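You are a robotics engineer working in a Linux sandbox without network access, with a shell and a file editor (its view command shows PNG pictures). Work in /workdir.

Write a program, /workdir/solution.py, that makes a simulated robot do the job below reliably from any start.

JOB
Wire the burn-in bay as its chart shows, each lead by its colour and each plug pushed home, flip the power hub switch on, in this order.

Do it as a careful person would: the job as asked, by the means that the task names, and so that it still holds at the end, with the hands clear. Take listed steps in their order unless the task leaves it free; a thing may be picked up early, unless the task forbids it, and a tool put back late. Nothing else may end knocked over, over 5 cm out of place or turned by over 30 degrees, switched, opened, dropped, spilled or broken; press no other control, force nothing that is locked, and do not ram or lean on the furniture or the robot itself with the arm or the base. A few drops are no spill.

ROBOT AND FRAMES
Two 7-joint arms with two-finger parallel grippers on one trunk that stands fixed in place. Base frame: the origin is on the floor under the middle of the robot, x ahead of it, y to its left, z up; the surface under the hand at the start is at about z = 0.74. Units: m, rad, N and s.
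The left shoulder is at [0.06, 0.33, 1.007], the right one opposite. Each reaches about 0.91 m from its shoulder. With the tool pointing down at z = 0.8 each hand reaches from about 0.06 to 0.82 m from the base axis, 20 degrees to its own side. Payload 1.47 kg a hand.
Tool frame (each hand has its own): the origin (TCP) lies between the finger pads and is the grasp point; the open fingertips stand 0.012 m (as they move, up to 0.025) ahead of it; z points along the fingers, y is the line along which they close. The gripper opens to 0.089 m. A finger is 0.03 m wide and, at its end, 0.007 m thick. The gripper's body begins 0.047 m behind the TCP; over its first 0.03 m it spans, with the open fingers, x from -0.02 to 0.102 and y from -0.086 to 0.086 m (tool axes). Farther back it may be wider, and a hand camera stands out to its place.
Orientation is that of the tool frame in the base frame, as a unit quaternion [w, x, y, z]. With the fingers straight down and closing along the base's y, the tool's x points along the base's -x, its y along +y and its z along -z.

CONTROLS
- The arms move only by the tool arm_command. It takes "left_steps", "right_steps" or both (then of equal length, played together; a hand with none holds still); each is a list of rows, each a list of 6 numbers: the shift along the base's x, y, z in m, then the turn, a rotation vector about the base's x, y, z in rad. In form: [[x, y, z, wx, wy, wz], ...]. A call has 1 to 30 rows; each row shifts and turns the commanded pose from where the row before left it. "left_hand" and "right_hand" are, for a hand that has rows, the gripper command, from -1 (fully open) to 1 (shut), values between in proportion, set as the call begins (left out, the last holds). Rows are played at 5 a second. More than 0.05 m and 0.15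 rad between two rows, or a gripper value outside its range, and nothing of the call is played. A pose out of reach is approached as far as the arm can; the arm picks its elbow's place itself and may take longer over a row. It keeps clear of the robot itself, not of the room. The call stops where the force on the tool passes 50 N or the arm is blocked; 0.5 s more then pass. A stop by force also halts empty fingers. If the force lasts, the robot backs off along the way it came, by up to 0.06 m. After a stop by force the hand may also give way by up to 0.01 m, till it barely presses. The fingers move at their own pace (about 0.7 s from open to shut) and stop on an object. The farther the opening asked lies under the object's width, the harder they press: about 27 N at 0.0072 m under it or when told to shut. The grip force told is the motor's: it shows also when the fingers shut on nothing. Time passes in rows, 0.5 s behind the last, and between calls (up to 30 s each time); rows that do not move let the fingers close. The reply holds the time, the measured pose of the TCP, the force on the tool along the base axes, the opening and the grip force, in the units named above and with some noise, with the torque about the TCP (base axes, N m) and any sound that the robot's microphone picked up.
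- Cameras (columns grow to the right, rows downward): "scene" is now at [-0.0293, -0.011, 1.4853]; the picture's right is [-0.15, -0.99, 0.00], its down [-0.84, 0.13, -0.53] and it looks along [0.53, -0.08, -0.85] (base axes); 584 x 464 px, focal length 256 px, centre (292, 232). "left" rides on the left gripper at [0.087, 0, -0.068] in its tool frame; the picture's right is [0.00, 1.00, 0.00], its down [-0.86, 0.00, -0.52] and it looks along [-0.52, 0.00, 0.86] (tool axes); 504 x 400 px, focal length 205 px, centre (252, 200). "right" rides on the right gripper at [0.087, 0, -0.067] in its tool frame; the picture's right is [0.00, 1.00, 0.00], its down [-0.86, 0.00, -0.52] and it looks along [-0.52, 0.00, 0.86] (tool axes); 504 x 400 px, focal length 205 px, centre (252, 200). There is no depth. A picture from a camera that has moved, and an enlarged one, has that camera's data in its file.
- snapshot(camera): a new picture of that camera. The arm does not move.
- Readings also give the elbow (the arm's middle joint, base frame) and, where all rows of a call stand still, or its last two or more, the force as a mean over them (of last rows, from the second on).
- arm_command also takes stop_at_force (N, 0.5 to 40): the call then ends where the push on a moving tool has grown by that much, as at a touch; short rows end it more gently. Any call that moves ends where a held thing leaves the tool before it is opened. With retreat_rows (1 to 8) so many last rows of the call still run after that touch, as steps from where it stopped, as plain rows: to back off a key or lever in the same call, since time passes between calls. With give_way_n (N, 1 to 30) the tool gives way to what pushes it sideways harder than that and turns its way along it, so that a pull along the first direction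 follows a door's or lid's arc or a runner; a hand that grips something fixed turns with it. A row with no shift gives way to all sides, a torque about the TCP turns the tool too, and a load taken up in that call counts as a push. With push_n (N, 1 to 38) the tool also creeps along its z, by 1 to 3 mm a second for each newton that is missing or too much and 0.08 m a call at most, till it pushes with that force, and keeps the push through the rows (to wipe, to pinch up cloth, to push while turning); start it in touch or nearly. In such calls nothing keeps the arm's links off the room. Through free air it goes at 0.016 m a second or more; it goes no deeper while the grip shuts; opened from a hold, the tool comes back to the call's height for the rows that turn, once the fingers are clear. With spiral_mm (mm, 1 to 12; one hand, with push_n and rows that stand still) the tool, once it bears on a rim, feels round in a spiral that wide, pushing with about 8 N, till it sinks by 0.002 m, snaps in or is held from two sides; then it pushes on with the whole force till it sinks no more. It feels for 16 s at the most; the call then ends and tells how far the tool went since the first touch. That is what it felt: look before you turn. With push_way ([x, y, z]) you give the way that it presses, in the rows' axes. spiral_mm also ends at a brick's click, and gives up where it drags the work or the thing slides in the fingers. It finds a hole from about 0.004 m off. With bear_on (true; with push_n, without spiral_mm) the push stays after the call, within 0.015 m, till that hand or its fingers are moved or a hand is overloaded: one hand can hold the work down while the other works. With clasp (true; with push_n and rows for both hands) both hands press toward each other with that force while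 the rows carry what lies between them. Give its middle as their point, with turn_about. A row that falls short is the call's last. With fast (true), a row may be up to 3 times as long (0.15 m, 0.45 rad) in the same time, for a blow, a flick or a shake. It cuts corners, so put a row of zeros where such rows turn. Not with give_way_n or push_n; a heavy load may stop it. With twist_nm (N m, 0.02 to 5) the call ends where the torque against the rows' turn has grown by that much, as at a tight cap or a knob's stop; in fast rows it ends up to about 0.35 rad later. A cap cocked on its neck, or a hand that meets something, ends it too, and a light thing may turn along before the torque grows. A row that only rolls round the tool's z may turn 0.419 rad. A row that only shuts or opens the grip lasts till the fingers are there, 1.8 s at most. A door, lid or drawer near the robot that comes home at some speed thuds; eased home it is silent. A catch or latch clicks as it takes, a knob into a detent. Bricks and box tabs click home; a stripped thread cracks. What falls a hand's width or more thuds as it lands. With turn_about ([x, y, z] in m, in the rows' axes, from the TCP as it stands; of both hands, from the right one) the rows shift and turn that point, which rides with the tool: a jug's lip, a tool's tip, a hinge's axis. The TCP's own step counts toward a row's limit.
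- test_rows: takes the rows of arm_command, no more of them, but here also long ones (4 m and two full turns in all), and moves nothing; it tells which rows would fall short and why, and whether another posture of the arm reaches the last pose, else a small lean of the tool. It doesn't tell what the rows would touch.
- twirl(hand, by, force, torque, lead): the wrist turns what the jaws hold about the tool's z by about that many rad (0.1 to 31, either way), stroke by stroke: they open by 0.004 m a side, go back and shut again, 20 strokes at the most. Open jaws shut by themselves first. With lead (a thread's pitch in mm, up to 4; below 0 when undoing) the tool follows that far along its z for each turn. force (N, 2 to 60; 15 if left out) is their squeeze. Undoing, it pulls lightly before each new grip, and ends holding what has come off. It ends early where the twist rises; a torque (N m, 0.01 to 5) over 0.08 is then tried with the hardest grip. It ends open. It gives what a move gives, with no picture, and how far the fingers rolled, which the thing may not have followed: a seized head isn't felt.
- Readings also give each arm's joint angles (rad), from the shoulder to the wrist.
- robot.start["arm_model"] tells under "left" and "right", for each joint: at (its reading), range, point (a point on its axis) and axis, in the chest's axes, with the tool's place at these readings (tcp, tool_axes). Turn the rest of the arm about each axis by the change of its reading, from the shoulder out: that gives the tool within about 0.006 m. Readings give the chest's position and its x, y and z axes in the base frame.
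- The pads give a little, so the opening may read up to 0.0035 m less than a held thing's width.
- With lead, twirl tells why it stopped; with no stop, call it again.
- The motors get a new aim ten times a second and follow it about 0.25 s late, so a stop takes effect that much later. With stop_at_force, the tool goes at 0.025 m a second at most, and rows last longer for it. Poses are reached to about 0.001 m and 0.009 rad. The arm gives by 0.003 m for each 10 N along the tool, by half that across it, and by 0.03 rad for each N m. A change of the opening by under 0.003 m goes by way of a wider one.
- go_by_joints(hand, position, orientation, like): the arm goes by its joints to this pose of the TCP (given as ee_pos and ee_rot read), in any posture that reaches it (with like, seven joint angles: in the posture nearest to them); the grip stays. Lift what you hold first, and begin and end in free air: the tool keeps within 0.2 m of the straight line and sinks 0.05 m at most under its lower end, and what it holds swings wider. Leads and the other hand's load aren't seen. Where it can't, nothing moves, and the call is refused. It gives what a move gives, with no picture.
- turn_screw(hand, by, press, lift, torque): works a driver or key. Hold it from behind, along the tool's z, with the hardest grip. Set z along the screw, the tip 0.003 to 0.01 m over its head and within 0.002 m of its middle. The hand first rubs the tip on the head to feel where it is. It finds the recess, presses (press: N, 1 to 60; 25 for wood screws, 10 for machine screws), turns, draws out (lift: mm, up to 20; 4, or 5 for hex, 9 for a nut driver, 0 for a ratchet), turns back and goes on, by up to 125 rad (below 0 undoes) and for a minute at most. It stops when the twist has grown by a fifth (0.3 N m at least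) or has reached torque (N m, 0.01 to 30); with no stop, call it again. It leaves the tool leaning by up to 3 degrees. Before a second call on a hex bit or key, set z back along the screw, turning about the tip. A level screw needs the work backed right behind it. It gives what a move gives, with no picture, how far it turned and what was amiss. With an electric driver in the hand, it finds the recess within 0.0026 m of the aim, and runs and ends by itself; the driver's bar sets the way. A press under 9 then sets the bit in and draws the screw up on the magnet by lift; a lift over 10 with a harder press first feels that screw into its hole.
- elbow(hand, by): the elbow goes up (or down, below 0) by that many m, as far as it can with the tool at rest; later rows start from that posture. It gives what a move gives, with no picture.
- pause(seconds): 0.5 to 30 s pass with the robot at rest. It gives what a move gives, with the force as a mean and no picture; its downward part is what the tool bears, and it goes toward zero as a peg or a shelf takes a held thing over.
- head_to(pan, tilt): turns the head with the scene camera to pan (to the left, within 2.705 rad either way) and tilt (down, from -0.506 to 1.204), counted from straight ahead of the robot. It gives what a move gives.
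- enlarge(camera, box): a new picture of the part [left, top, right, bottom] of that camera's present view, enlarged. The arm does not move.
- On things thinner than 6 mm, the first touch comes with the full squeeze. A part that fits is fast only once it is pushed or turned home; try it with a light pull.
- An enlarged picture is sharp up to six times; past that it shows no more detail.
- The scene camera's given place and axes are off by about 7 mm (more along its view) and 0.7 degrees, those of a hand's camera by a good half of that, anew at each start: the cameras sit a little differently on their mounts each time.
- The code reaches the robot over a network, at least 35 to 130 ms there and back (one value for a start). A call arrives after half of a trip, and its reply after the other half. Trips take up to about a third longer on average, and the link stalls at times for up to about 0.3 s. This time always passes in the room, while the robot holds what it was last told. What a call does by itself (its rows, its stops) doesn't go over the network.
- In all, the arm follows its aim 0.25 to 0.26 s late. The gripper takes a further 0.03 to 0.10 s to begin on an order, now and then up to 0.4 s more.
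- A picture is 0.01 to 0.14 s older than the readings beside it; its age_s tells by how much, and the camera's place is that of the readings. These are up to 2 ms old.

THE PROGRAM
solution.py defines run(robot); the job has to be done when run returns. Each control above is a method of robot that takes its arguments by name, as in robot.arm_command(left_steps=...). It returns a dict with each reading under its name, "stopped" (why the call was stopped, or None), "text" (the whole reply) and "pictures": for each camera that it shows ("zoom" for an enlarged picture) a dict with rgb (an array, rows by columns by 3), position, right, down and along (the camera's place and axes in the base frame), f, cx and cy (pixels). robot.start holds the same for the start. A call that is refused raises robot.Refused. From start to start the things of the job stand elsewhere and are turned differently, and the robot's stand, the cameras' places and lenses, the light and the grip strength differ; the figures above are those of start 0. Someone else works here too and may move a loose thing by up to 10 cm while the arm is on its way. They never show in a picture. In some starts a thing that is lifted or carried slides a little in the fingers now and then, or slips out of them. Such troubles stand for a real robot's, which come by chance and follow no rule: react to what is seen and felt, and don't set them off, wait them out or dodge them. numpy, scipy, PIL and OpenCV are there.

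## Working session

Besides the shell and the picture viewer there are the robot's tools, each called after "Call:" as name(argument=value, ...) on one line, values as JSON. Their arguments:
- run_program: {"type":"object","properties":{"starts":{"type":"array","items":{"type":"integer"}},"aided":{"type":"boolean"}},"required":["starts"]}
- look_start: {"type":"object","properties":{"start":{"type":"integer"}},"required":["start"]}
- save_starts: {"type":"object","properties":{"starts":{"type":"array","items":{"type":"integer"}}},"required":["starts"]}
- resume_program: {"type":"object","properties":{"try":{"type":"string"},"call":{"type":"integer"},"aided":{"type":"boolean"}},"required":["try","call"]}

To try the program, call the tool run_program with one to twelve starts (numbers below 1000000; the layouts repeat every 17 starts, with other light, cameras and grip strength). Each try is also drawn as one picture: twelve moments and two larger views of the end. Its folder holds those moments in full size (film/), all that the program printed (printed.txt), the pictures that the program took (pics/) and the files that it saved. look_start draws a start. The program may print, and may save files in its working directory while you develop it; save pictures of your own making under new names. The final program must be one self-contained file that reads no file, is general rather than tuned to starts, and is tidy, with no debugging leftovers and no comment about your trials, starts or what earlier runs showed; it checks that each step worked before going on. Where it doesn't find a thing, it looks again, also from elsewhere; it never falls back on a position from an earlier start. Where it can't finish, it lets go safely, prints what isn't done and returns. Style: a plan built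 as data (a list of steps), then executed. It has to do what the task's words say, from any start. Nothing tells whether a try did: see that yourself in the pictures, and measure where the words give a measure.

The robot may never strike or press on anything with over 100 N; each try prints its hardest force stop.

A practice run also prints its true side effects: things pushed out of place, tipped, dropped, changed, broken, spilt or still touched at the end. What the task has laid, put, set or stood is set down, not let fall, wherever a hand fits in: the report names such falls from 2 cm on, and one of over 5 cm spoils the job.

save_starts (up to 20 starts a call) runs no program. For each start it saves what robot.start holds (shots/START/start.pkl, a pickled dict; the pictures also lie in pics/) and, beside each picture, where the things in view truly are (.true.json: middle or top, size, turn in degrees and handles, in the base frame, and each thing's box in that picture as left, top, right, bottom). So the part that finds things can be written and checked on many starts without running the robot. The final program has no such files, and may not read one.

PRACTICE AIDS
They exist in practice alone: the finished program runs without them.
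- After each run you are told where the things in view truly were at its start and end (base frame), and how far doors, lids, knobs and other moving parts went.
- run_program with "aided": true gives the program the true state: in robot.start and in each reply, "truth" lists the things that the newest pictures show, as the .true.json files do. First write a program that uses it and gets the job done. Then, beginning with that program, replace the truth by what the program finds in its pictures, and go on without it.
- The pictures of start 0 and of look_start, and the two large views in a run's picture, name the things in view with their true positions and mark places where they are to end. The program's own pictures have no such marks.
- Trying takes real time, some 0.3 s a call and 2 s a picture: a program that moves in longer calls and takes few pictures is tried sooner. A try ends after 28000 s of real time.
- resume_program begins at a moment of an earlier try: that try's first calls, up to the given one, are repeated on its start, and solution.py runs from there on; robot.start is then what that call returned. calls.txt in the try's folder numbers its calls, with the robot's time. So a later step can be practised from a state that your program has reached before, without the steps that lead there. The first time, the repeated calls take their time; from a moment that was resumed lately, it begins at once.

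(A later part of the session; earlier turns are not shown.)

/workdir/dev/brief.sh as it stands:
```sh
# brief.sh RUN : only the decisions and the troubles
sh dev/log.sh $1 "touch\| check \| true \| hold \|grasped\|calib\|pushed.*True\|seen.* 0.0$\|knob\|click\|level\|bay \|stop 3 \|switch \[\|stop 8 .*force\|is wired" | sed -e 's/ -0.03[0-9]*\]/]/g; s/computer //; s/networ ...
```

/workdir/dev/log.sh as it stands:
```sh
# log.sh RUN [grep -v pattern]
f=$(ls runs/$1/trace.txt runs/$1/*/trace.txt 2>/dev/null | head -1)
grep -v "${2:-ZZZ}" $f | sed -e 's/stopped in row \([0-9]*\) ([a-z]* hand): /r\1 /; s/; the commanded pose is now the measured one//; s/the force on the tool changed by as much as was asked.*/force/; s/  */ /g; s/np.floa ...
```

```bash
cd /workdir
sh dev/brief.sh 027_start63 | sed -n 1,200p | cut -c1-150 | grep -v " home \[" | sed -n 20,140p
```

```text
186 green 2 [-0.127 -0.068] 60.0 white NET right 0
190 spare -0.332 -0.295
193 stop 5 r3 force
194 stop 5 r5 force
194 green lead: the fingers came down on something
198 green 2 [-0.097 -0.079] 45.0 white NET right 1
198 tow 0.118 True [-0.191 -0.155] 33.1 right [-0.2 -0.16] 10.6023
198 travel right -0.295 [-1.462 -1.191 1.101 2.44 0.976 1.559 -1.427]
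205 pinch 0.0029 [0.403 -0.337 0.766] 0.0 -78.4496
217 green 3 [-0.084 -0.122] 30.0 white NET right 0
217 travel right -0.295 [-1.608 -0.9 1.346 2.162 0.894 1.368 -1.159]
237 stop 16 r6 force
243 green 1 [-0.079 -0.052] 30.0 switch 3 right 0
243 travel right -0.295 [-1.503 -0.9 1.383 2.113 0.902 1.374 -0.996]
263 stop 16 r7 force
269 red 3 [-0.256 0.206] -64.9 black 12 V left 0
289 stop 16 r9 force
295 red 1 [-0.308 0.168] -104.9 hub A right 0
295 travel right -0.295 [-0.578 -0.9 1.27 2.255 0.872 1.356 2.114]
315 stop 16 r7 force
321 orange 2 [-0.273 0.129] 125.0 white 12 V right 0
321 travel right -0.295 [-0.691 -0.97 1.187 2.346 0.89 1.395 -2.135]
324 seen [0.321 -0.051 0.746] 125.2135 [0.023 0.026 0. ] 0.103
324 tow 0.126 False [-0.192 0.028] -50.1 right [-0.26 -0.16] -50.1864
325 travel right -0.295 [-0.958 -0.872 1.2 2.335 0.827 1.323 0.685]
332 pinch 0.0024 [0.404 -0.152 0.767] 0.0 -77.1064
334 stop 5.0 r11 force
339 TEXT heard: pop
342 orange 3 [-0.274 0.062] 110.0 white 12 V right 0
342 travel right -0.295 [-0.562 -0.9 1.01 2.514 0.757 1.31 -1.942]
345 orange lead: the hand cannot get at the plug
348 orange 3 [-0.286 0.064] 105.0 white 12 V right 1
348 tow 0.074 True [-0.269 -0.013] 95.9 right [-0.22 -0.01] 95.9671
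348 travel right -0.295 [-0.529 -0.9 0.865 2.616 0.671 1.284 -1.795]
352 spare -0.3346 -0.295
356 pinch 0.0032 [0.325 -0.194 0.767] 0.0 -79.2261
361 stop 4 r2 force
368 orange 5 [-0.232 0.067] 95.0 white 12 V right 0
368 travel right -0.295 [-0.886 -1.096 1.146 2.387 0.95 1.488 -1.868]
388 stop 16 r8 force
394 orange 5 [-0.263 0.05] 125.0 hub C right 0
394 travel right -0.295 [-0.647 -0.9 1.037 2.491 0.771 1.315 -2.261]
414 stop 16 r7 force
430 green 3 [-0.016 0.083] 80.0 switch 3 right 0
430 tow 0.206 False [-0.118 -0.05] -19.7 right [-0.28 -0.07] -19.7514
430 travel right -0.295 [-1.391 -0.9 1.328 2.184 0.889 1.365 -0.101]
437 pinch 0.0026 [0.479 -0.224 0.766] 0.0 161.6189
441 spare -0.3279 -0.295
449 green 1 [-0.414 0.046] 108.9 switch 3 right 0
449 tow 0.226 False [-0.312 -0.144] -14.2 right [-0.16 -0.19] -14.2851
449 travel right -0.295 [-1.067 -1.399 0.8 2.776 0.789 1.657 -0.557]
456 pinch 0.0032 [0.283 -0.319 0.766] 0.0 -78.3037
457 spare -0.3601 -0.295
458 spare -0.3641 -0.3333
460 spare -0.3325 -0.3291
461 spare -0.3462 -0.3496
462 stop 4 r2 force
469 green 3 [-0.469 -0.011] 133.6 switch 3 right 0
469 tow 0.218 False [-0.309 -0.159] -18.5 right [-0.16 0.08] -18.5823
469 travel right -0.295 [-1.113 -1.362 0.8 2.771 0.779 1.625 -0.525]
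476 pinch 0.0025 [0.287 -0.333 0.766] 0.0 -85.7472
477 spare -0.4924 -0.295
478 spare -0.3403 -0.295
482 stop 4 r2 force
489 green 2 [-0.352 0.039] 175.0 switch 3 left 0
500 stop 4 r1 force
507 green 2 [-0.352 0.037] -179.9 switch 3 left 1
507 tow 0.054 True [-0.294 0.035] -0.4 right [-0.22 0.08] -0.4389
507 travel right -0.295 [-0.385 -0.9 0.893 2.599 0.689 1.289 0.055]
514 pinch 0.0029 [0.301 -0.143 0.767] 0.0 -90.843
526 green 1 [-0.276 0.083] 175.0 switch 3 right 0
526 travel right -0.295 [-0.623 -0.866 1.114 2.418 0.788 1.304 -3.014]
530 spare -0.3894 -0.308
541 green 1 [-0.277 0.085] 170.0 switch 3 right 1
541 tow 0.054 True [-0.219 0.078] -2.7 right [-0.22 0.02] -2.7992
548 pinch 0.0028 [0.375 -0.102 0.766] 0.0 -84.1447
560 green 2 [-0.278 0.023] 175.0 switch 3 left 0
563 green lead: no plug lies where one seemed to
566 green 2 [-0.278 0.023] 175.0 switch 3 left 3
566 tow 0.054 True [-0.22 0.018] -2.5 right [-0.18 0.05] -2.5737
566 travel right -0.295 [-0.969 -1.126 1.132 2.403 0.959 1.511 -0.267]
573 pinch 0.0028 [0.375 -0.16 0.767] 0.0 -81.1246
585 green 2 [-0.236 0.054] 175.0 switch 3 right 0
589 spare -0.5041 -0.3056
600 green 3 [-0.236 0.058] 170.0 switch 3 right 1
600 tow 0.054 True [-0.178 0.05] -3.2 right [-0.22 0.05] -3.2768
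600 travel right -0.295 [-1.036 -0.9 1.272 2.252 0.873 1.356 -0.116]
607 pinch 0.0025 [0.416 -0.129 0.766] 0.0 -82.977
619 green 2 [-0.277 0.058] 170.0 switch 3 left 0
622 green lead: no plug lies where one seemed to
625 green 2 [-0.277 0.058] 170.0 switch 3 left 3
625 tow 0.054 True [-0.219 0.051] -2.7 right [-0.18 0.08] -2.7992
625 travel right -0.295 [-0.909 -1.037 1.174 2.356 0.928 1.446 -0.143]
632 pinch 0.0028 [0.376 -0.128 0.766] 0.0 -84.4417
644 green 3 [-0.24 0.087] 170.0 switch 3 right 0
647 green lead: no plug lies where one seemed to
650 green 3 [-0.24 0.087] 170.0 switch 3 right 3
650 tow 0.054 True [-0.182 0.078] -6.1 right [-0.22 0.11] -6.1416
650 travel right -0.295 [-1.017 -0.9 1.303 2.215 0.882 1.361 -0.002]
657 pinch 0.0026 [0.412 -0.104 0.767] 0.0 -19.9246
669 green 1 [-0.277 0.121] 160.0 switch 3 right 0
669 travel right -0.295 [-0.69 -0.944 1.191 2.342 0.874 1.376 -2.737]
692 green 1 [-0.279 0.119] 160.0 switch 3 right 0
692 travel right -0.295 [-0.711 -1.006 1.185 2.345 0.913 1.423 -2.77 ]
708 pushed [-14.424 -0.659 0.572] False
712 pushed [-14.885 -2.359 11.433] False
716 green lead: the plug did not snap in
724 green 1 [-0.273 0.116] 150.0 switch 3 right 1
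724 tow 0.054 True [-0.222 0.088] -25.1 right [-0.22 0.14] -25.1864
731 pinch 0.0028 [0.372 -0.091 0.766] 0.0 -84.3931
736 stop 4 r2 force
743 green 1 [-0.275 0.168] 130.0 switch 3 right 0
743 travel right -0.295 [-0.699 -0.9 1.267 2.259 0.871 1.355 -2.114]
763 stop 16 r8 force
```

```bash
cd /workdir && awk '{n=substr($1,2)+0} n>=321&&n<=342 || n>=489&&n<=720' runs/027_start63/trace.txt | cut -c1-190; cat dev/pc.py dev/sv2.py
```

```text
[321 714s] orange 2 [-0.273  0.129 -0.032] 125.0388 white computer 12 V right 0
[321 714s] travel right -0.295 [-0.691 -0.97   1.187  2.346  0.89   1.395 -2.135]
[324 718s]   true orange plug [ 0.321 -0.051  0.746] 125 90 in hand [  16.562   -2.754 -114.915]
[324 719s] seen [ 0.321 -0.051  0.746] 125.2135 [0.023 0.026 0.   ] 0.103
[324 719s] tow 0.126 False [-0.192  0.028 -0.036] -50.1864 right [-0.26  -0.16  -0.036] -50.1864
[325 721s] travel right -0.295 [-0.958 -0.872  1.2    2.335  0.827  1.323  0.685]
[332 730s] pinch 0.0024 [ 0.404 -0.152  0.767] 0.0 -77.1064
[334 743s] stop 5.0 stopped in row 11 (right hand): the force on the tool changed by as much as was asked; the
[339 761s] TEXT heard: pop
[342 765s] orange 3 [-0.274  0.062 -0.032] 110.0388 white computer 12 V right 0
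[342 765s] travel right -0.295 [-0.562 -0.9    1.01   2.514  0.757  1.31  -1.942]
[489 1167s] green 2 [-0.352  0.039 -0.032] 175.0388 network switch 3 left 0
[492 1171s]   true green plug [ 0.264 -0.143  0.748] -2 90 in hand [  -3.971    0.859 -111.01 ]
[492 1172s] seen [ 0.24  -0.142  0.746] 178.5299 [0.026 0.026 0.   ] 0.0
[499 1180s] grasped 0.0191 [ 19.323   0.    -24.058]
[499 1180s] PRINT green lead: the fingers do not hold the plug squarely
[500 1180s] stop 4 stopped in row 1 (left hand): the force on the tool changed by as much as was asked; the c
[507 1187s] green 2 [-0.352  0.037 -0.032] -179.9612 network switch 3 left 1
[507 1188s] tow 0.054 True [-0.294  0.035 -0.036] -0.4389 right [-0.22   0.08  -0.036] -0.4389
[507 1188s] travel right -0.295 [-0.385 -0.9    0.893  2.599  0.689  1.289  0.055]
[514 1196s] pinch 0.0029 [ 0.301 -0.143  0.767] 0.0 -90.843
[526 1217s] green 1 [-0.276  0.083 -0.032] 175.0388 network switch 3 right 0
[526 1217s] travel right -0.295 [-0.623 -0.866  1.114  2.418  0.788  1.304 -3.014]
[529 1222s]   true green plug [ 0.338 -0.098  0.748] -7 90 in hand [  -2.518   -0.158 -112.796]
[529 1223s] seen [ 0.315 -0.095  0.746] 172.31 [0.026 0.026 0.   ] 0.0
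[530 1224s] spare -0.3894 -0.308
[534 1228s] grasped 0.0119 [ 17.686  -0.    -20.062]
[534 1228s] PRINT green lead: the fingers do not hold the plug squarely
[541 1236s] green 1 [-0.277  0.085 -0.032] 170.0388 network switch 3 right 1
[541 1236s] tow 0.054 True [-0.219  0.078 -0.036] -2.7992 right [-0.22   0.02  -0.036] -2.7992
[548 1248s] pinch 0.0028 [ 0.375 -0.102  0.766] 0.0 -84.1447
[560 1269s] green 2 [-0.278  0.023 -0.032] 175.0388 network switch 3 left 0
[563 1273s]   true green plug [ 0.313 -0.161  0.747] -161 90 in hand [  21.953    5.25  -114.992]
[563 1273s] PRINT green lead: no plug lies where one seemed to
[566 1277s] green 2 [-0.278  0.023 -0.032] 175.0388 network switch 3 left 3
[566 1278s] tow 0.054 True [-0.22   0.018 -0.036] -2.5737 right [-0.18   0.05  -0.036] -2.5737
[566 1278s] travel right -0.295 [-0.969 -1.126  1.132  2.403  0.959  1.511 -0.267]
[573 1288s] pinch 0.0028 [ 0.375 -0.16   0.767] 0.0 -81.1246
[585 1308s] green 2 [-0.236  0.054 -0.032] 175.0388 network switch 3 right 0
[588 1312s]   true green plug [ 0.361 -0.136  0.747] -114 90 in hand [  14.818    9.584 -113.78 ]
[588 1313s] seen [ 0.355 -0.123  0.746] 172.9657 [0.026 0.026 0.   ] 0.0
[589 1314s] spare -0.5041 -0.3056
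[593 1319s] grasped 0.0119 [ 18.466   0.    -21.151]
[593 1319s] PRINT green lead: the fingers do not hold the plug squarely
[600 1327s] green 3 [-0.236  0.058 -0.032] 170.0388 network switch 3 right 1
[600 1328s] tow 0.054 True [-0.178  0.05  -0.036] -3.2768 right [-0.22   0.05  -0.036] -3.2768
[600 1328s] travel right -0.295 [-1.036 -0.9    1.272  2.252  0.873  1.356 -0.116]
[607 1338s] pinch 0.0025 [ 0.416 -0.129  0.766] 0.0 -82.977
[619 1358s] green 2 [-0.277  0.058 -0.032] 170.0388 network switch 3 left 0
[622 1361s]   true green plug [ 0.333 -0.133  0.747] -53 90 in hand [   3.788    9.609 -112.382]
[622 1363s] PRINT green lead: no plug lies where one seemed to
[625 1369s] green 2 [-0.277  0.058 -0.032] 170.0388 network switch 3 left 3
[625 1370s] tow 0.054 True [-0.219  0.051 -0.036] -2.7992 right [-0.18   0.08  -0.036] -2.7992
[625 1370s] travel right -0.295 [-0.909 -1.037  1.174  2.356  0.928  1.446 -0.143]
[632 1378s] pinch 0.0028 [ 0.376 -0.128  0.766] 0.0 -84.4417
[644 1404s] green 3 [-0.24   0.087 -0.032] 170.0388 network switch 3 right 0
[647 1409s]   true green plug [ 0.373 -0.103  0.747] -39 90 in hand [  -3.719    6.942 -115.294]
[647 1411s] PRINT green lead: no plug lies where one seemed to
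[650 1415s] green 3 [-0.24   0.087 -0.032] 170.0388 network switch 3 right 3
[650 1416s] tow 0.054 True [-0.182  0.078 -0.036] -6.1416 right [-0.22   0.11  -0.036] -6.1416
[650 1417s] travel right -0.295 [-1.017 -0.9    1.303  2.215  0.882  1.361 -0.002]
[657 1428s] pinch 0.0026 [ 0.412 -0.104  0.767] 0.0 -19.9246
[669 1457s] green 1 [-0.277  0.121 -0.032] 160.0388 network switch 3 right 0
[669 1457s] travel right -0.295 [-0.69  -0.944  1.191  2.342  0.874  1.376 -2.737]
[672 1461s]   true green plug [ 0.336 -0.066  0.749] -20 90 in hand [  -1.873    1.146 -110.807]
[672 1463s] seen [ 0.314 -0.058  0.746] 159.507 [0.026 0.026 0.   ] 0.0
[676 1470s] grasped 0.0118 [ 18.256  -0.    -21.444]
[676 1470s] PRINT green lead: the fingers do not hold the plug squarely
[683 1478s] check drive dock USB [ 1.007  0.295 -0.34 ] 0.4928 0.972
[684 1480s] check black computer USB [ 1.003  0.609 -0.378] -0.0572 0.9748
[685 1481s] check black computer NET [ 0.535  0.23  -0.12 ] 0.4017 0.9632
[686 1482s] check network switch 1 [ 0.56   0.234 -0.344] -0.2687 0.9749
[687 1483s] check white computer NET [ 0.455 -0.189 -0.267] -1.1513 0.9813
[688 1483s] check black computer 12 V [-0.04   0.139 -0.057] 0.6461 0.9789
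[689 1485s] check power hub A [-0.655  0.38  -0.12 ] -0.6678 0.9949
[690 1486s] check white computer 12 V [-0.246  0.205  0.02 ] -0.1279 0.9657
[691 1487s] check power hub C [0.087 0.02  0.057] 0.5607 0.963
[692 1490s] green 1 [-0.279  0.119 -0.032] 160.0388 network switch 3 right 0
[692 1490s] travel right -0.295 [-0.711 -1.006  1.185  2.345  0.913  1.423 -2.77 ]
[695 1493s]   true green plug [ 0.335 -0.069  0.749] -21 90 in hand [  -0.45    -1.889 -109.7  ]
[695 1497s] seen [ 0.313 -0.061  0.746] 158.7068 [0.026 0.026 0.   ] 0.0
[699 1503s] grasped 0.0166 [ 16.852  -0.    -20.603]
[705 1516s]   true green plug [ 0.477 -0.05   0.783] -179 90 in hand [ -7.167  -0.409 -16.573]
[705 1516s] hold [-1.405  0.64   1.578] [-1.353 -0.483  0.   ] 0.9399
[707 1524s] touch [-14.724  -0.159   0.772] [0.143, -0.0562, 1.0849]
[708 1545s] pushed [-14.424  -0.659   0.572] False
[711 1551s] touch [-14.985  -1.559   5.833] [0.1429, -0.0576, 1.0959]
[712 1572s] pushed [-14.885  -2.359  11.433] False
[716 1589s] PRINT green lead: the plug did not snap in
# pc.py run call... : montage of the pictures taken at these calls
import sys,glob,cv2,numpy as np
def picmap(run):
    fs=sorted(glob.glob(f'{run}/pics/*.png'),key=lambda f:int(f.split('/')[-1].split('_')[0]))[3:]
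    calls=[int(l.split()[0]) for l in open(f'{run}/calls.txt') if l.split()[3] in('enlarge','snapshot')]
    return dict(zip(calls[len(calls)-len(fs):],fs))
if __name__=='__main__':
    ims=[]
    for a in sys.argv[1:]:
        if not a.isdigit(): pm=picmap('/workdir/runs/'+a);continue
        k=max(c for c in pm if c<=int(a));im=cv2.imread(pm[k])
        im=cv2.resize(im,(454,360),interpolation=cv2.INTER_AREA);cv2.putText(im,str(k),(4,18),0,0.6,(0,255,255),2);ims.append(im)
    k=min(4,len(ims))
    while len(ims)%k: ims.append(ims[0]*0)
    cv2.imwrite('/workdir/dev/g.png',np.vstack([np.hstack(ims[i:i+k]) for i in range(0,len(ims),k)]))
# sv2.py run call call ... run call ... : rectified views (several runs)
import sys
a=sys.argv[1:];sys.argv=sys.argv[:1]
src=open('/workdir/dev/sv.py').read().split("if __name__")[0];exec(src)
ims=[];S=0.0018
for t in a:
    if not t.isdigit(): run=t;bay,err=calib(run);pm=picmap('/workdir/runs/'+run);continue
    k=max(q for q in pm if q<=int(t));p=Picture(load(pm[k][:-4]),'scene',err['scene'])
    pts=plane_grid(Frame(bay.out([0,0,-0.034]),bay.axes),[0,-1,0],[-1,0,0],np.arange(-0.45,0.28,S),np.arange(-0.04,0.44,S))
    im=(255*(p.sample(pts)/255)**0.8).astype(np.uint8)[...,::-1].copy();cv2.putText(im,run.split('start')[1]+':'+str(k),(4,im.shape[0]-8),0,0.6,(0,255,255),2);ims.append(im)
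k=min(4,len(ims))
while len(ims)%k: ims.append(ims[0]*0)
cv2.imwrite('/workdir/dev/g.png',np.vstack([np.hstack(ims[i:i+k]) for i in range(0,len(ims),k)]))
```

```bash
cd /workdir && python dev/pc.py 027_start63 492 529 563 588 622 672 695 705 && cp dev/g.png dev/g1.png && python dev/sv2.py 027_start63 321 342 394 430 449 469 489 526
```

```text
(no output)
```

View /workdir/dev/g1.png

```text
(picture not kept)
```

View /workdir/dev/g.png

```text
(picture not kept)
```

```bash
cd /workdir && cat dev/src/c_see.py
```

```text
# ------------------------------------------------------------------------------- the chart

def panel_corners(pixels):
    """The lower left and lower right corner of a filled quadrilateral, and its height."""
    hull = cv2.convexHull(pixels.astype(np.float32))
    corners = cv2.approxPolyDP(hull, 0.04 * cv2.arcLength(hull, True), True)[:, 0]
    if len(corners) != 4:
        return None
    corners = corners[np.argsort(corners[:, 1])]
    left, right = sorted(corners[2:], key=lambda corner: corner[0])
    return left, right, corners[2:].mean(0) - corners[:2].mean(0)


def assign_crossings(crossings):
    """Matches the places where lines leave the drawn devices to the sockets above them.

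    Places are in widths of the blue panel from its middle; the drawing is to scale.
    """
    places = np.array([place for place, _ in crossings])
    drawn = np.array([BLUE_BOX["along"] - socket.along for socket in SOCKETS]) / CHART_PANEL_WIDTH
    fits = []
    for choice in combinations(range(len(SOCKETS)), len(crossings)):
        x, t = np.r_[drawn[list(choice)], -0.5, 0.5], np.r_[places, -0.5, 0.5]
        terms = np.stack([x, np.ones_like(x), x * t], 1)
        fits.append((np.abs(terms @ np.linalg.lstsq(terms, t, rcond=None)[0] - t).max(), choice))
    miss, choice = min(fits)
    wiring = {}
    for index, (_, colour) in zip(choice, crossings):
        wiring.setdefault(colour, []).append(SOCKETS[index])
    if miss < 0.06 and all(a.kind == b.kind for a, b in wiring.values()):
        return tuple((colour, tuple(wiring[colour])) for colour in HUES if colour in wiring)
    return None


def read_chart(picture):
    """Reads (colour, its two sockets) for each lead from the chart's drawing, or None."""
    colours = Colours(picture)
    lines = {colour: colours.lead(colour) for colour in HUES}
    for pixels in blobs(colours.blue(), 600)[:4]:
        panel = panel_corners(pixels)
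        if panel is None:
            continue
        left, right, down = panel
        places, votes = np.arange(-2.4, 3.0, 0.004), []
        for below, slope in product((0.08, 0.12, 0.16), (-0.02, 0.0, 0.02)):
            scan = ((left + right) / 2 + np.outer(places, right - left)
                    + np.outer(below + slope * places, down))
            crossings = []
            for colour, line in lines.items():
                labels, count = ndimage.label(ndimage.map_coordinates(line, scan.T[::-1], order=1) > 0.5)
                runs = [places[labels == i + 1] for i in range(count)]
                crossings += [(run.mean(), colour) for run in runs if 0.02 < np.ptp(run) < 0.15]
            if sorted(colour for _, colour in crossings) == sorted(2 * list(HUES)):
                votes.append(assign_crossings(sorted(crossings)))
        votes = Counter(vote for vote in votes if vote).most_common(1)
        if votes and votes[0][1] >= 3:
            return votes[0][0]
    return None


# ----------------------------------------------------------------------- a plug's outline

def ring(x, half_width, half_height, rounding):
    """Points around a cross-section with rounded corners."""
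    angles = np.arange(16) * np.pi / 8 + np.pi / 16
    y = np.sign(np.cos(angles)) * (half_width - rounding) + 1.015 * rounding * np.cos(angles)
    z = np.sign(np.sin(angles)) * (half_height - rounding) + 1.015 * rounding * np.sin(angles)
    return np.stack([np.full(16, x), y, z], 1)


def plug_parts(shape):
    """The corner points of a plug's body, boot and metal tip, each a convex solid."""
    a, b, c, d = shape.width / 2, shape.height / 2, shape.tip_width / 2, shape.tip_height / 2
    if shape.round:
        body = [ring(x, r, r, r) for x, r in ((0, a - 0.0005), (-0.0005, a), (0.002 - BODY, a),
                                              (-BODY, a - 0.002))]
    else:
        body = [ring(x, a - e, b - e, 0.0012 - e)
                for x, e in ((0, 0.0008), (-0.0008, 0), (0.0008 - BODY, 0), (-BODY, 0.0008))]
    boot = [ring(x, r, r, r) for x, r in ((-BODY, 0.0035), (-BODY - BOOT, 0.0024))]
    tip = [ring(x, c, d, d if shape.round else 0.0002) for x in (0, shape.tip - 0.002)]
    return [np.concatenate(part) for part in (body, boot, tip)]


def outside_by(pixels, corners):
    """How far each pixel lies outside the convex hull of some corners (below 0: inside)."""
    hull = corners[cv2.convexHull(corners.astype(np.float32), returnPoints=False)[:, 0]]
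    edges = np.roll(hull, -1, 0) - hull
    normals = edges[:, ::-1] * [1, -1] / (np.linalg.norm(edges, axis=1, keepdims=True) + 1e-9)
    return (pixels @ normals.T - np.sum(hull * normals, 1)).max(1)


def coverage(colours, colour, deep_shade):
    """How much of each pixel shows a lead's colour, whatever the shading."""
    chroma = colours.chroma * colours.belongs(colour)
    nearby = cv2.dilate(cv2.blur(chroma, (3, 3)), np.ones((5, 5)))
    lit = ramp(chroma / (nearby + 1), 0.2, 0.8) * cv2.dilate(colours.lead(colour), np.ones((3, 3)))
    drift, chroma = (28, colours.chroma * (colours.chroma <= DIM_CHROMA)) if is_warm(colour) else (50, colours.chroma)
    shaded = (ramp(colours.hue_distance(HUES[colour]), drift + 7, drift) * ramp(colours.saturation, 0.85, 0.93)
              * ramp(chroma, 10, 16))
    return np.maximum(lit, shaded * deep_shade)


def fit_plug(picture, colour, shape, guess, spreads, fingers=()):
    """Fits the outline of a plug's body to its colour in a picture, from coarse to fine.

    The spreads (x, y, z, yaw, pitch) tell how far it may be from the guessed frame. Returns
    the frame and the share of the outline that the colour fills. Left out are the fingers'
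    boxes, other leads, the boot, and the metal tip, which mirrors the colour.
    """
    distance = picture.frame.into(guess.origin)[2]
    parts, colours, per_metre = plug_parts(shape), Colours(picture, distance), picture.f / distance
    cover = coverage(colours, colour, deep_shade=bool(fingers))
    spreads, pivot = np.r_[spreads, 0.15], np.array([-GRIP_BACK, 0, 0])
    foreign = np.max([colours.lead(other) for other in HUES if other != colour], 0) * (colours.chroma > DIM_CHROMA)
    usable = 1 - cv2.dilate(cv2.morphologyEx(foreign, cv2.MORPH_OPEN, np.ones((5, 5))), np.ones((3, 3)))
    for corners in fingers:
        picture.blank(usable, corners)
    tip_in_front = guess.into(picture.frame.origin)[0] > 0

    def frame_at(x):
        axes = turn(x[3], x[4])
        return guess @ Frame(x[:3] + pivot - axes @ pivot, axes)

    def outside(x, pixels, part):
        return outside_by(pixels, picture.project(frame_at(x).out(part * [1, 1 + x[5], 1]))) / per_metre

    x = np.zeros(6)
    for softness in (0.002, 0.001, 0.0005, 0.0003):
        blur = max(0.3, 0.4 * softness * per_metre)
        corners = picture.project(frame_at(x).out(parts[0]))
        margin, stride = 4 * softness * per_metre + 3, max(1, int(blur * 1.5))
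        low = np.clip(corners.min(0) - margin, 0, picture.size).astype(int)
        high = np.clip(corners.max(0) + margin, 0, picture.size).astype(int)
        pixels = np.mgrid[low[0]:high[0]:stride, low[1]:high[1]:stride].reshape(2, -1).T
        body, boot, tip = [outside(x, pixels, part) for part in parts]
        pixels = pixels[(body < 3 * softness + 1 / per_metre) & (boot > 0.0003)
                        & ((tip > 0.0003) | ~tip_in_front) & (usable[pixels[:, 1], pixels[:, 0]] > 0.5)]
        if len(pixels) < 30:
            return guess, 0.0
        values = cv2.GaussianBlur(cover, (0, 0), blur)[pixels[:, 1], pixels[:, 0]]

        def misfit(scaled):
            edge = outside(scaled * spreads, pixels, parts[0]) / np.hypot(0.5 * softness, 1 / per_metre)
            return np.r_[(0.5 - 0.5 * np.tanh(edge) - values) * 40 / np.sqrt(len(pixels)), scaled]

        x = least_squares(misfit, x / spreads + 1e-2, diff_step=1e-3, max_nfev=12, ftol=1e-4).x * spreads
    inside = outside(x, pixels, parts[0]) < -softness
    plain = inside.sum() * stride ** 2 > 0.15 * BODY * shape.width * per_metre ** 2 and x[5] > -0.2
    return frame_at(x), values[inside].mean() if plain else 0.0


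# ------------------------------------------------------------------- the leads on the bench

def box_corners(x, y, z):
    return np.array(list(product(x, y, z)), float)


def seated_solid(socket):
    return (-BODY - BOOT, 0.0), (socket.along - 0.011, socket.along + 0.011), (-0.008, 0.008)


@lru_cache(maxsize=None)
def plug_pattern(yaw):
    """Weights, at 1 mm a cell, for a plug seen from above: body filled, tip bare, cable behind."""
    u, v = np.meshgrid(np.arange(-32, 33), np.arange(-32, 33))
    x, y = u * np.cos(yaw) + v * np.sin(yaw), np.abs(v * np.cos(yaw) - u * np.sin(yaw))
    zones = [((np.abs(x) < 13) & (y < 5.5), 1.0), ((x > 17) & (x < 25) & (y < 5), -0.5),
             ((x < -16) & (x > -30) & (y < 1.6), 0.25), ((np.abs(x) < 13) & (y > 10) & (y < 13), -0.15),
             ((x < -18) & (x > -26) & (y > 5) & (y < 8), -0.2)]
    return sum(zone * weight / zone.sum() for zone, weight in zones).astype(np.float32)


class BenchMap:
    """What one picture shows of the leads, as seen from straight above at 1 mm a cell."""

    CELL, MARGIN = 0.001, 0.02

    def __init__(self, picture, bay, seated):
        self.picture, self.bay = picture, bay
        self.level = bay.origin[2] - SOCKET_HEIGHT
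        corner = [BENCH_X[0] - self.MARGIN, BENCH_Y[0] - self.MARGIN, 0.005 - SOCKET_HEIGHT]
        self.frame = Frame(bay.out(corner), bay.axes)
        steps = [np.arange(0, high - low + 2 * self.MARGIN, self.CELL) for low, high in (BENCH_X, BENCH_Y)]
        points = plane_grid(self.frame, [1, 0, 0], [0, 1, 0], *steps)
        colours = Colours(picture, 1.1 * (picture.frame.origin[2] - self.level))
        open_bench = np.ones(picture.rgb.shape[:2], np.float32)
        for solid in DEVICES + [seated_solid(socket) for socket in seated]:
            picture.blank(open_bench, bay.out(box_corners(*solid)))
        bench_value = np.median(colours.value[(colours.saturation < 0.25) & (colours.value > 40)])
        not_wood = open_bench * ramp(cv2.dilate(colours.value, np.ones((3, 3))) / bench_value, 0.5, 0.62)
        picture.blank(not_wood, bay.out(box_corners(*BOARD)))
        self.masks = {colour: picture.sample(points, colours.lead(colour)
                                             * (not_wood if is_warm(colour) else open_bench))
                      for colour in HUES}
        self.any = np.max(list(self.masks.values()), 0)
        solid = ((self.any > 0.8) & (picture.sample(points, colours.saturation) > 0.7)).astype(np.float32)
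        self.bulk = cv2.morphologyEx(solid, cv2.MORPH_OPEN, cv2.getStructuringElement(cv2.MORPH_ELLIPSE, (9, 9)))

    def values(self, layer, points):
        cells = self.frame.into(points)[..., :2] / self.CELL
        return ndimage.map_coordinates(layer, [cells[..., 1], cells[..., 0]], order=1)

    def area(self, layer, frame, xs, ys):
        """The area of a layer within a rectangle of some frame, in square mm."""
        points = plane_grid(frame, [1, 0, 0], [0, 1, 0], np.arange(*xs, self.CELL), np.arange(*ys, self.CELL))
        return float(self.values(layer, points).sum())

    def under_fingers(self, layer, grip, width, opening):
        """The area of a layer on which the fingers would land when taking a thing this wide."""
        inner, outer = max(opening / 2 - 0.001, width / 2 + 0.002), opening / 2 + FINGER_THICKNESS + 0.001
        return sum(self.area(layer, grip, (-FINGER_WIDTH / 2 - 0.002, FINGER_WIDTH / 2 + 0.002), ys)
                   for ys in ((inner, outer), (-outer, -inner)))

    def others(self, colour):
        return np.max([mask for name, mask in self.masks.items() if name != colour], 0)

    def crossing(self, others, colour, shape, plug, length):
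        """How far behind its tip these other leads last lie over a plug or this much of its cable."""
        points = np.r_[plug.out(np.outer(np.arange(shape.tip / 2, -BODY - BOOT, -TRACE_STEP), [1, 0, 0])),
                       self.trace(colour, plug)[:int(length / TRACE_STEP)]]
        points = np.linspace(points[:-1], points[1:], 4, endpoint=False, axis=1).reshape(-1, 3)
        bare = self.values(cv2.dilate(self.masks[colour], np.ones((2, 2))), points) < 0.3
        hits = [np.flatnonzero(bare & (self.values(self.masks[other], points) > 0.7)) for other in others]
        return max([hit[-1] * TRACE_STEP / 4 for hit in hits if len(hit) >= 2], default=0.0)

    def plugs(self, colour, shape):
        """The score and the frame of what may be loose plugs of one colour, the plainest first."""
        mask = self.masks[colour]
        bridged = cv2.morphologyEx(mask, cv2.MORPH_CLOSE, np.ones((9, 9))) * cv2.dilate(self.others(colour), np.ones((3, 3)))
        mask = np.maximum(mask, bridged)
        candidates = []
        for cells in blobs(cv2.blur(mask, (11, 11)) > 0.62, 25):
            candidates += self.best_plugs(mask, cells)
        found = []
        for score, cell, yaw in sorted(candidates, key=lambda candidate: -candidate[0]):
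            axes = self.frame.axes @ turn(yaw)
            middle = self.frame.out(np.r_[cell * self.CELL, shape.height / 2 - 0.005])
            offsets = [np.abs(other.into(middle)[:2] + [BODY / 2, 0]) for _, other in found]
            if score > PLUG_SCORE and all(dx > 0.03 or dy > 0.009 for dx, dy in offsets):
                found.append((score, Frame(middle + axes[:, 0] * BODY / 2, axes)))
        return found

    @staticmethod
    def best_plugs(mask, cells):
        """The score, cell and yaw of the best matches of a plug around some cells."""
        low = cells.min(0) - 4
        high = cells.max(0) + 5
        patch = np.pad(mask, 40)[low[1] + 8:high[1] + 72, low[0] + 8:high[0] + 72]
        yaws = np.arange(72) * np.pi / 36
        scores = [cv2.matchTemplate(patch, plug_pattern(yaw), cv2.TM_CCORR) for yaw in yaws]
        best, which = np.max(scores, 0), np.argmax(scores, 0)
        peaks = np.argwhere(best == ndimage.maximum_filter(best, 7))
        return [(best[row, column], low + [column, row], yaws[which[row, column]]) for row, column in peaks]

    def trace(self, colour, plug):
        """Follows a cable from its plug's boot; returns points on it, a step apart."""
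        boot, yaw = self.picture.project(plug.out([-BODY - BOOT, 0, 0])), plug.yaw + np.pi
        point = self.picture.on_level(boot, self.frame.origin[2]) - [0, 0, 0.005 - CABLE / 2]
        layer = cv2.GaussianBlur(np.maximum(self.masks[colour], 0.4 * self.any), (0, 0), 1.2)
        bends, reach = np.linspace(-0.7, 0.7, 29), np.arange(0.003, 0.0131, 0.002)
        points, lost = [], 0
        while len(points) < 200 and lost < 5:
            ways = np.array([heading(yaw + bend) for bend in bends])
            support = self.values(layer, point + ways[:, None] * reach[:, None]).mean(1)
            best = np.argmax(support - 0.25 * bends ** 2)
            yaw, point = yaw + bends[best], point + TRACE_STEP * ways[best]
            lost = 0 if self.values(self.any, point[None])[0] > 0.3 else lost + 1
            points.append(point)
        return np.array(points[:len(points) - lost]).reshape(-1, 3)
```

```bash
cd /workdir && cat runs/0{17,21,23,25,27}_*/trace.txt | grep " grasped " | awk '{printf "%.4f\n",$4}' | sort | uniq -c | awk '{printf "%s:%s ",$2,$1}'; echo; grep -c "stop 5.0" runs/0{17,21,23,27}_*/trace.txt | grep -v ":0"; grep "pop\|thud" runs/0{17,21,23,27}_*/trace.txt; cat runs/0{17,21,23,27}_*/trace.txt | grep PRINT | cut -d' ' -f4- | sed 's/^[a-z]* lead://' | sort | uniq -c; for f in runs/0{17,21,23,27}_*/calls.txt; do echo -n "$(echo $f | cut -d/ -f2):$(wc -l < $f) "; done
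```

```text
0.0001:1 0.0002:1 0.0092:1 0.0098:1 0.0111:1 0.0114:5 0.0115:5 0.0116:5 0.0117:14 0.0118:26 0.0119:37 0.0120:44 0.0121:46 0.0122:23 0.0123:9 0.0124:3 0.0144:3 0.0145:1 0.0146:4 0.0147:15 0.0148:27 0.0149:23 0.0150:23 0.0151:34 0.0152:33 0.0153:36 0.0154:14 0.0155:9 0.0156:2 0.0157:7 0.0158:13 0.0159:21 0.0160:22 0.0161:21 0.0162:6 0.0163:5 0.0164:8 0.0165:3 0.0166:3 0.0167:4 0.0182:1 0.0183:1 0.0191:1 
runs/017_start4/trace.txt:1
runs/021_start24/trace.txt:1
runs/023_start41/trace.txt:1
runs/023_start42/trace.txt:1
runs/027_start59/trace.txt:1
runs/027_start63/trace.txt:1
runs/027_start66/trace.txt:1
runs/017_start9/trace.txt:[283 715s] TEXT heard: thud
runs/027_start63/trace.txt:[339 761s] TEXT heard: pop
      8  no plug lies where one seemed to
     40  the cable offers no hold
     17  the fingers came down on something
      2  the fingers do not hold the cable alone
      6  the fingers do not hold the plug squarely
     13  the hand cannot get at the plug
      3  the plug did not snap in
      7  the plug is not between the fingers
      1 Stopped: not every plug is home (red). Not done: check that every plug is home; switch the power hub on.
     47 The bay is wired and the power hub is on.
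017_start0:288 017_start12:344 017_start14:320 017_start15:347 017_start16:306 017_start3:365 017_start4:403 017_start5:311 017_start6:312 017_start7:387 017_start8:346 017_start9:369 021_start18:373 021_start19:451 021_start20:385 021_start21:463 021_start24:485 021_start25:691 021_start26:393 021_start27:472 021_start28:350 021_start29:384 021_start30:358 021_start32:444 023_start34:328 023_start36:376 023_start38:425 023_start39:379 023_start40:353 023_start41:435 023_start42:472 023_start43:389 023_start44:331 023_start48:378 023_start49:382 023_start50:348 027_start52:330 027_start53:439 027_start54:374 027_start55:427 027_start57:350 027_start58:542 027_start59:392 027_start61:350 027_start62:327 027_start63:787 027_start64:329 027_start66:430 
```

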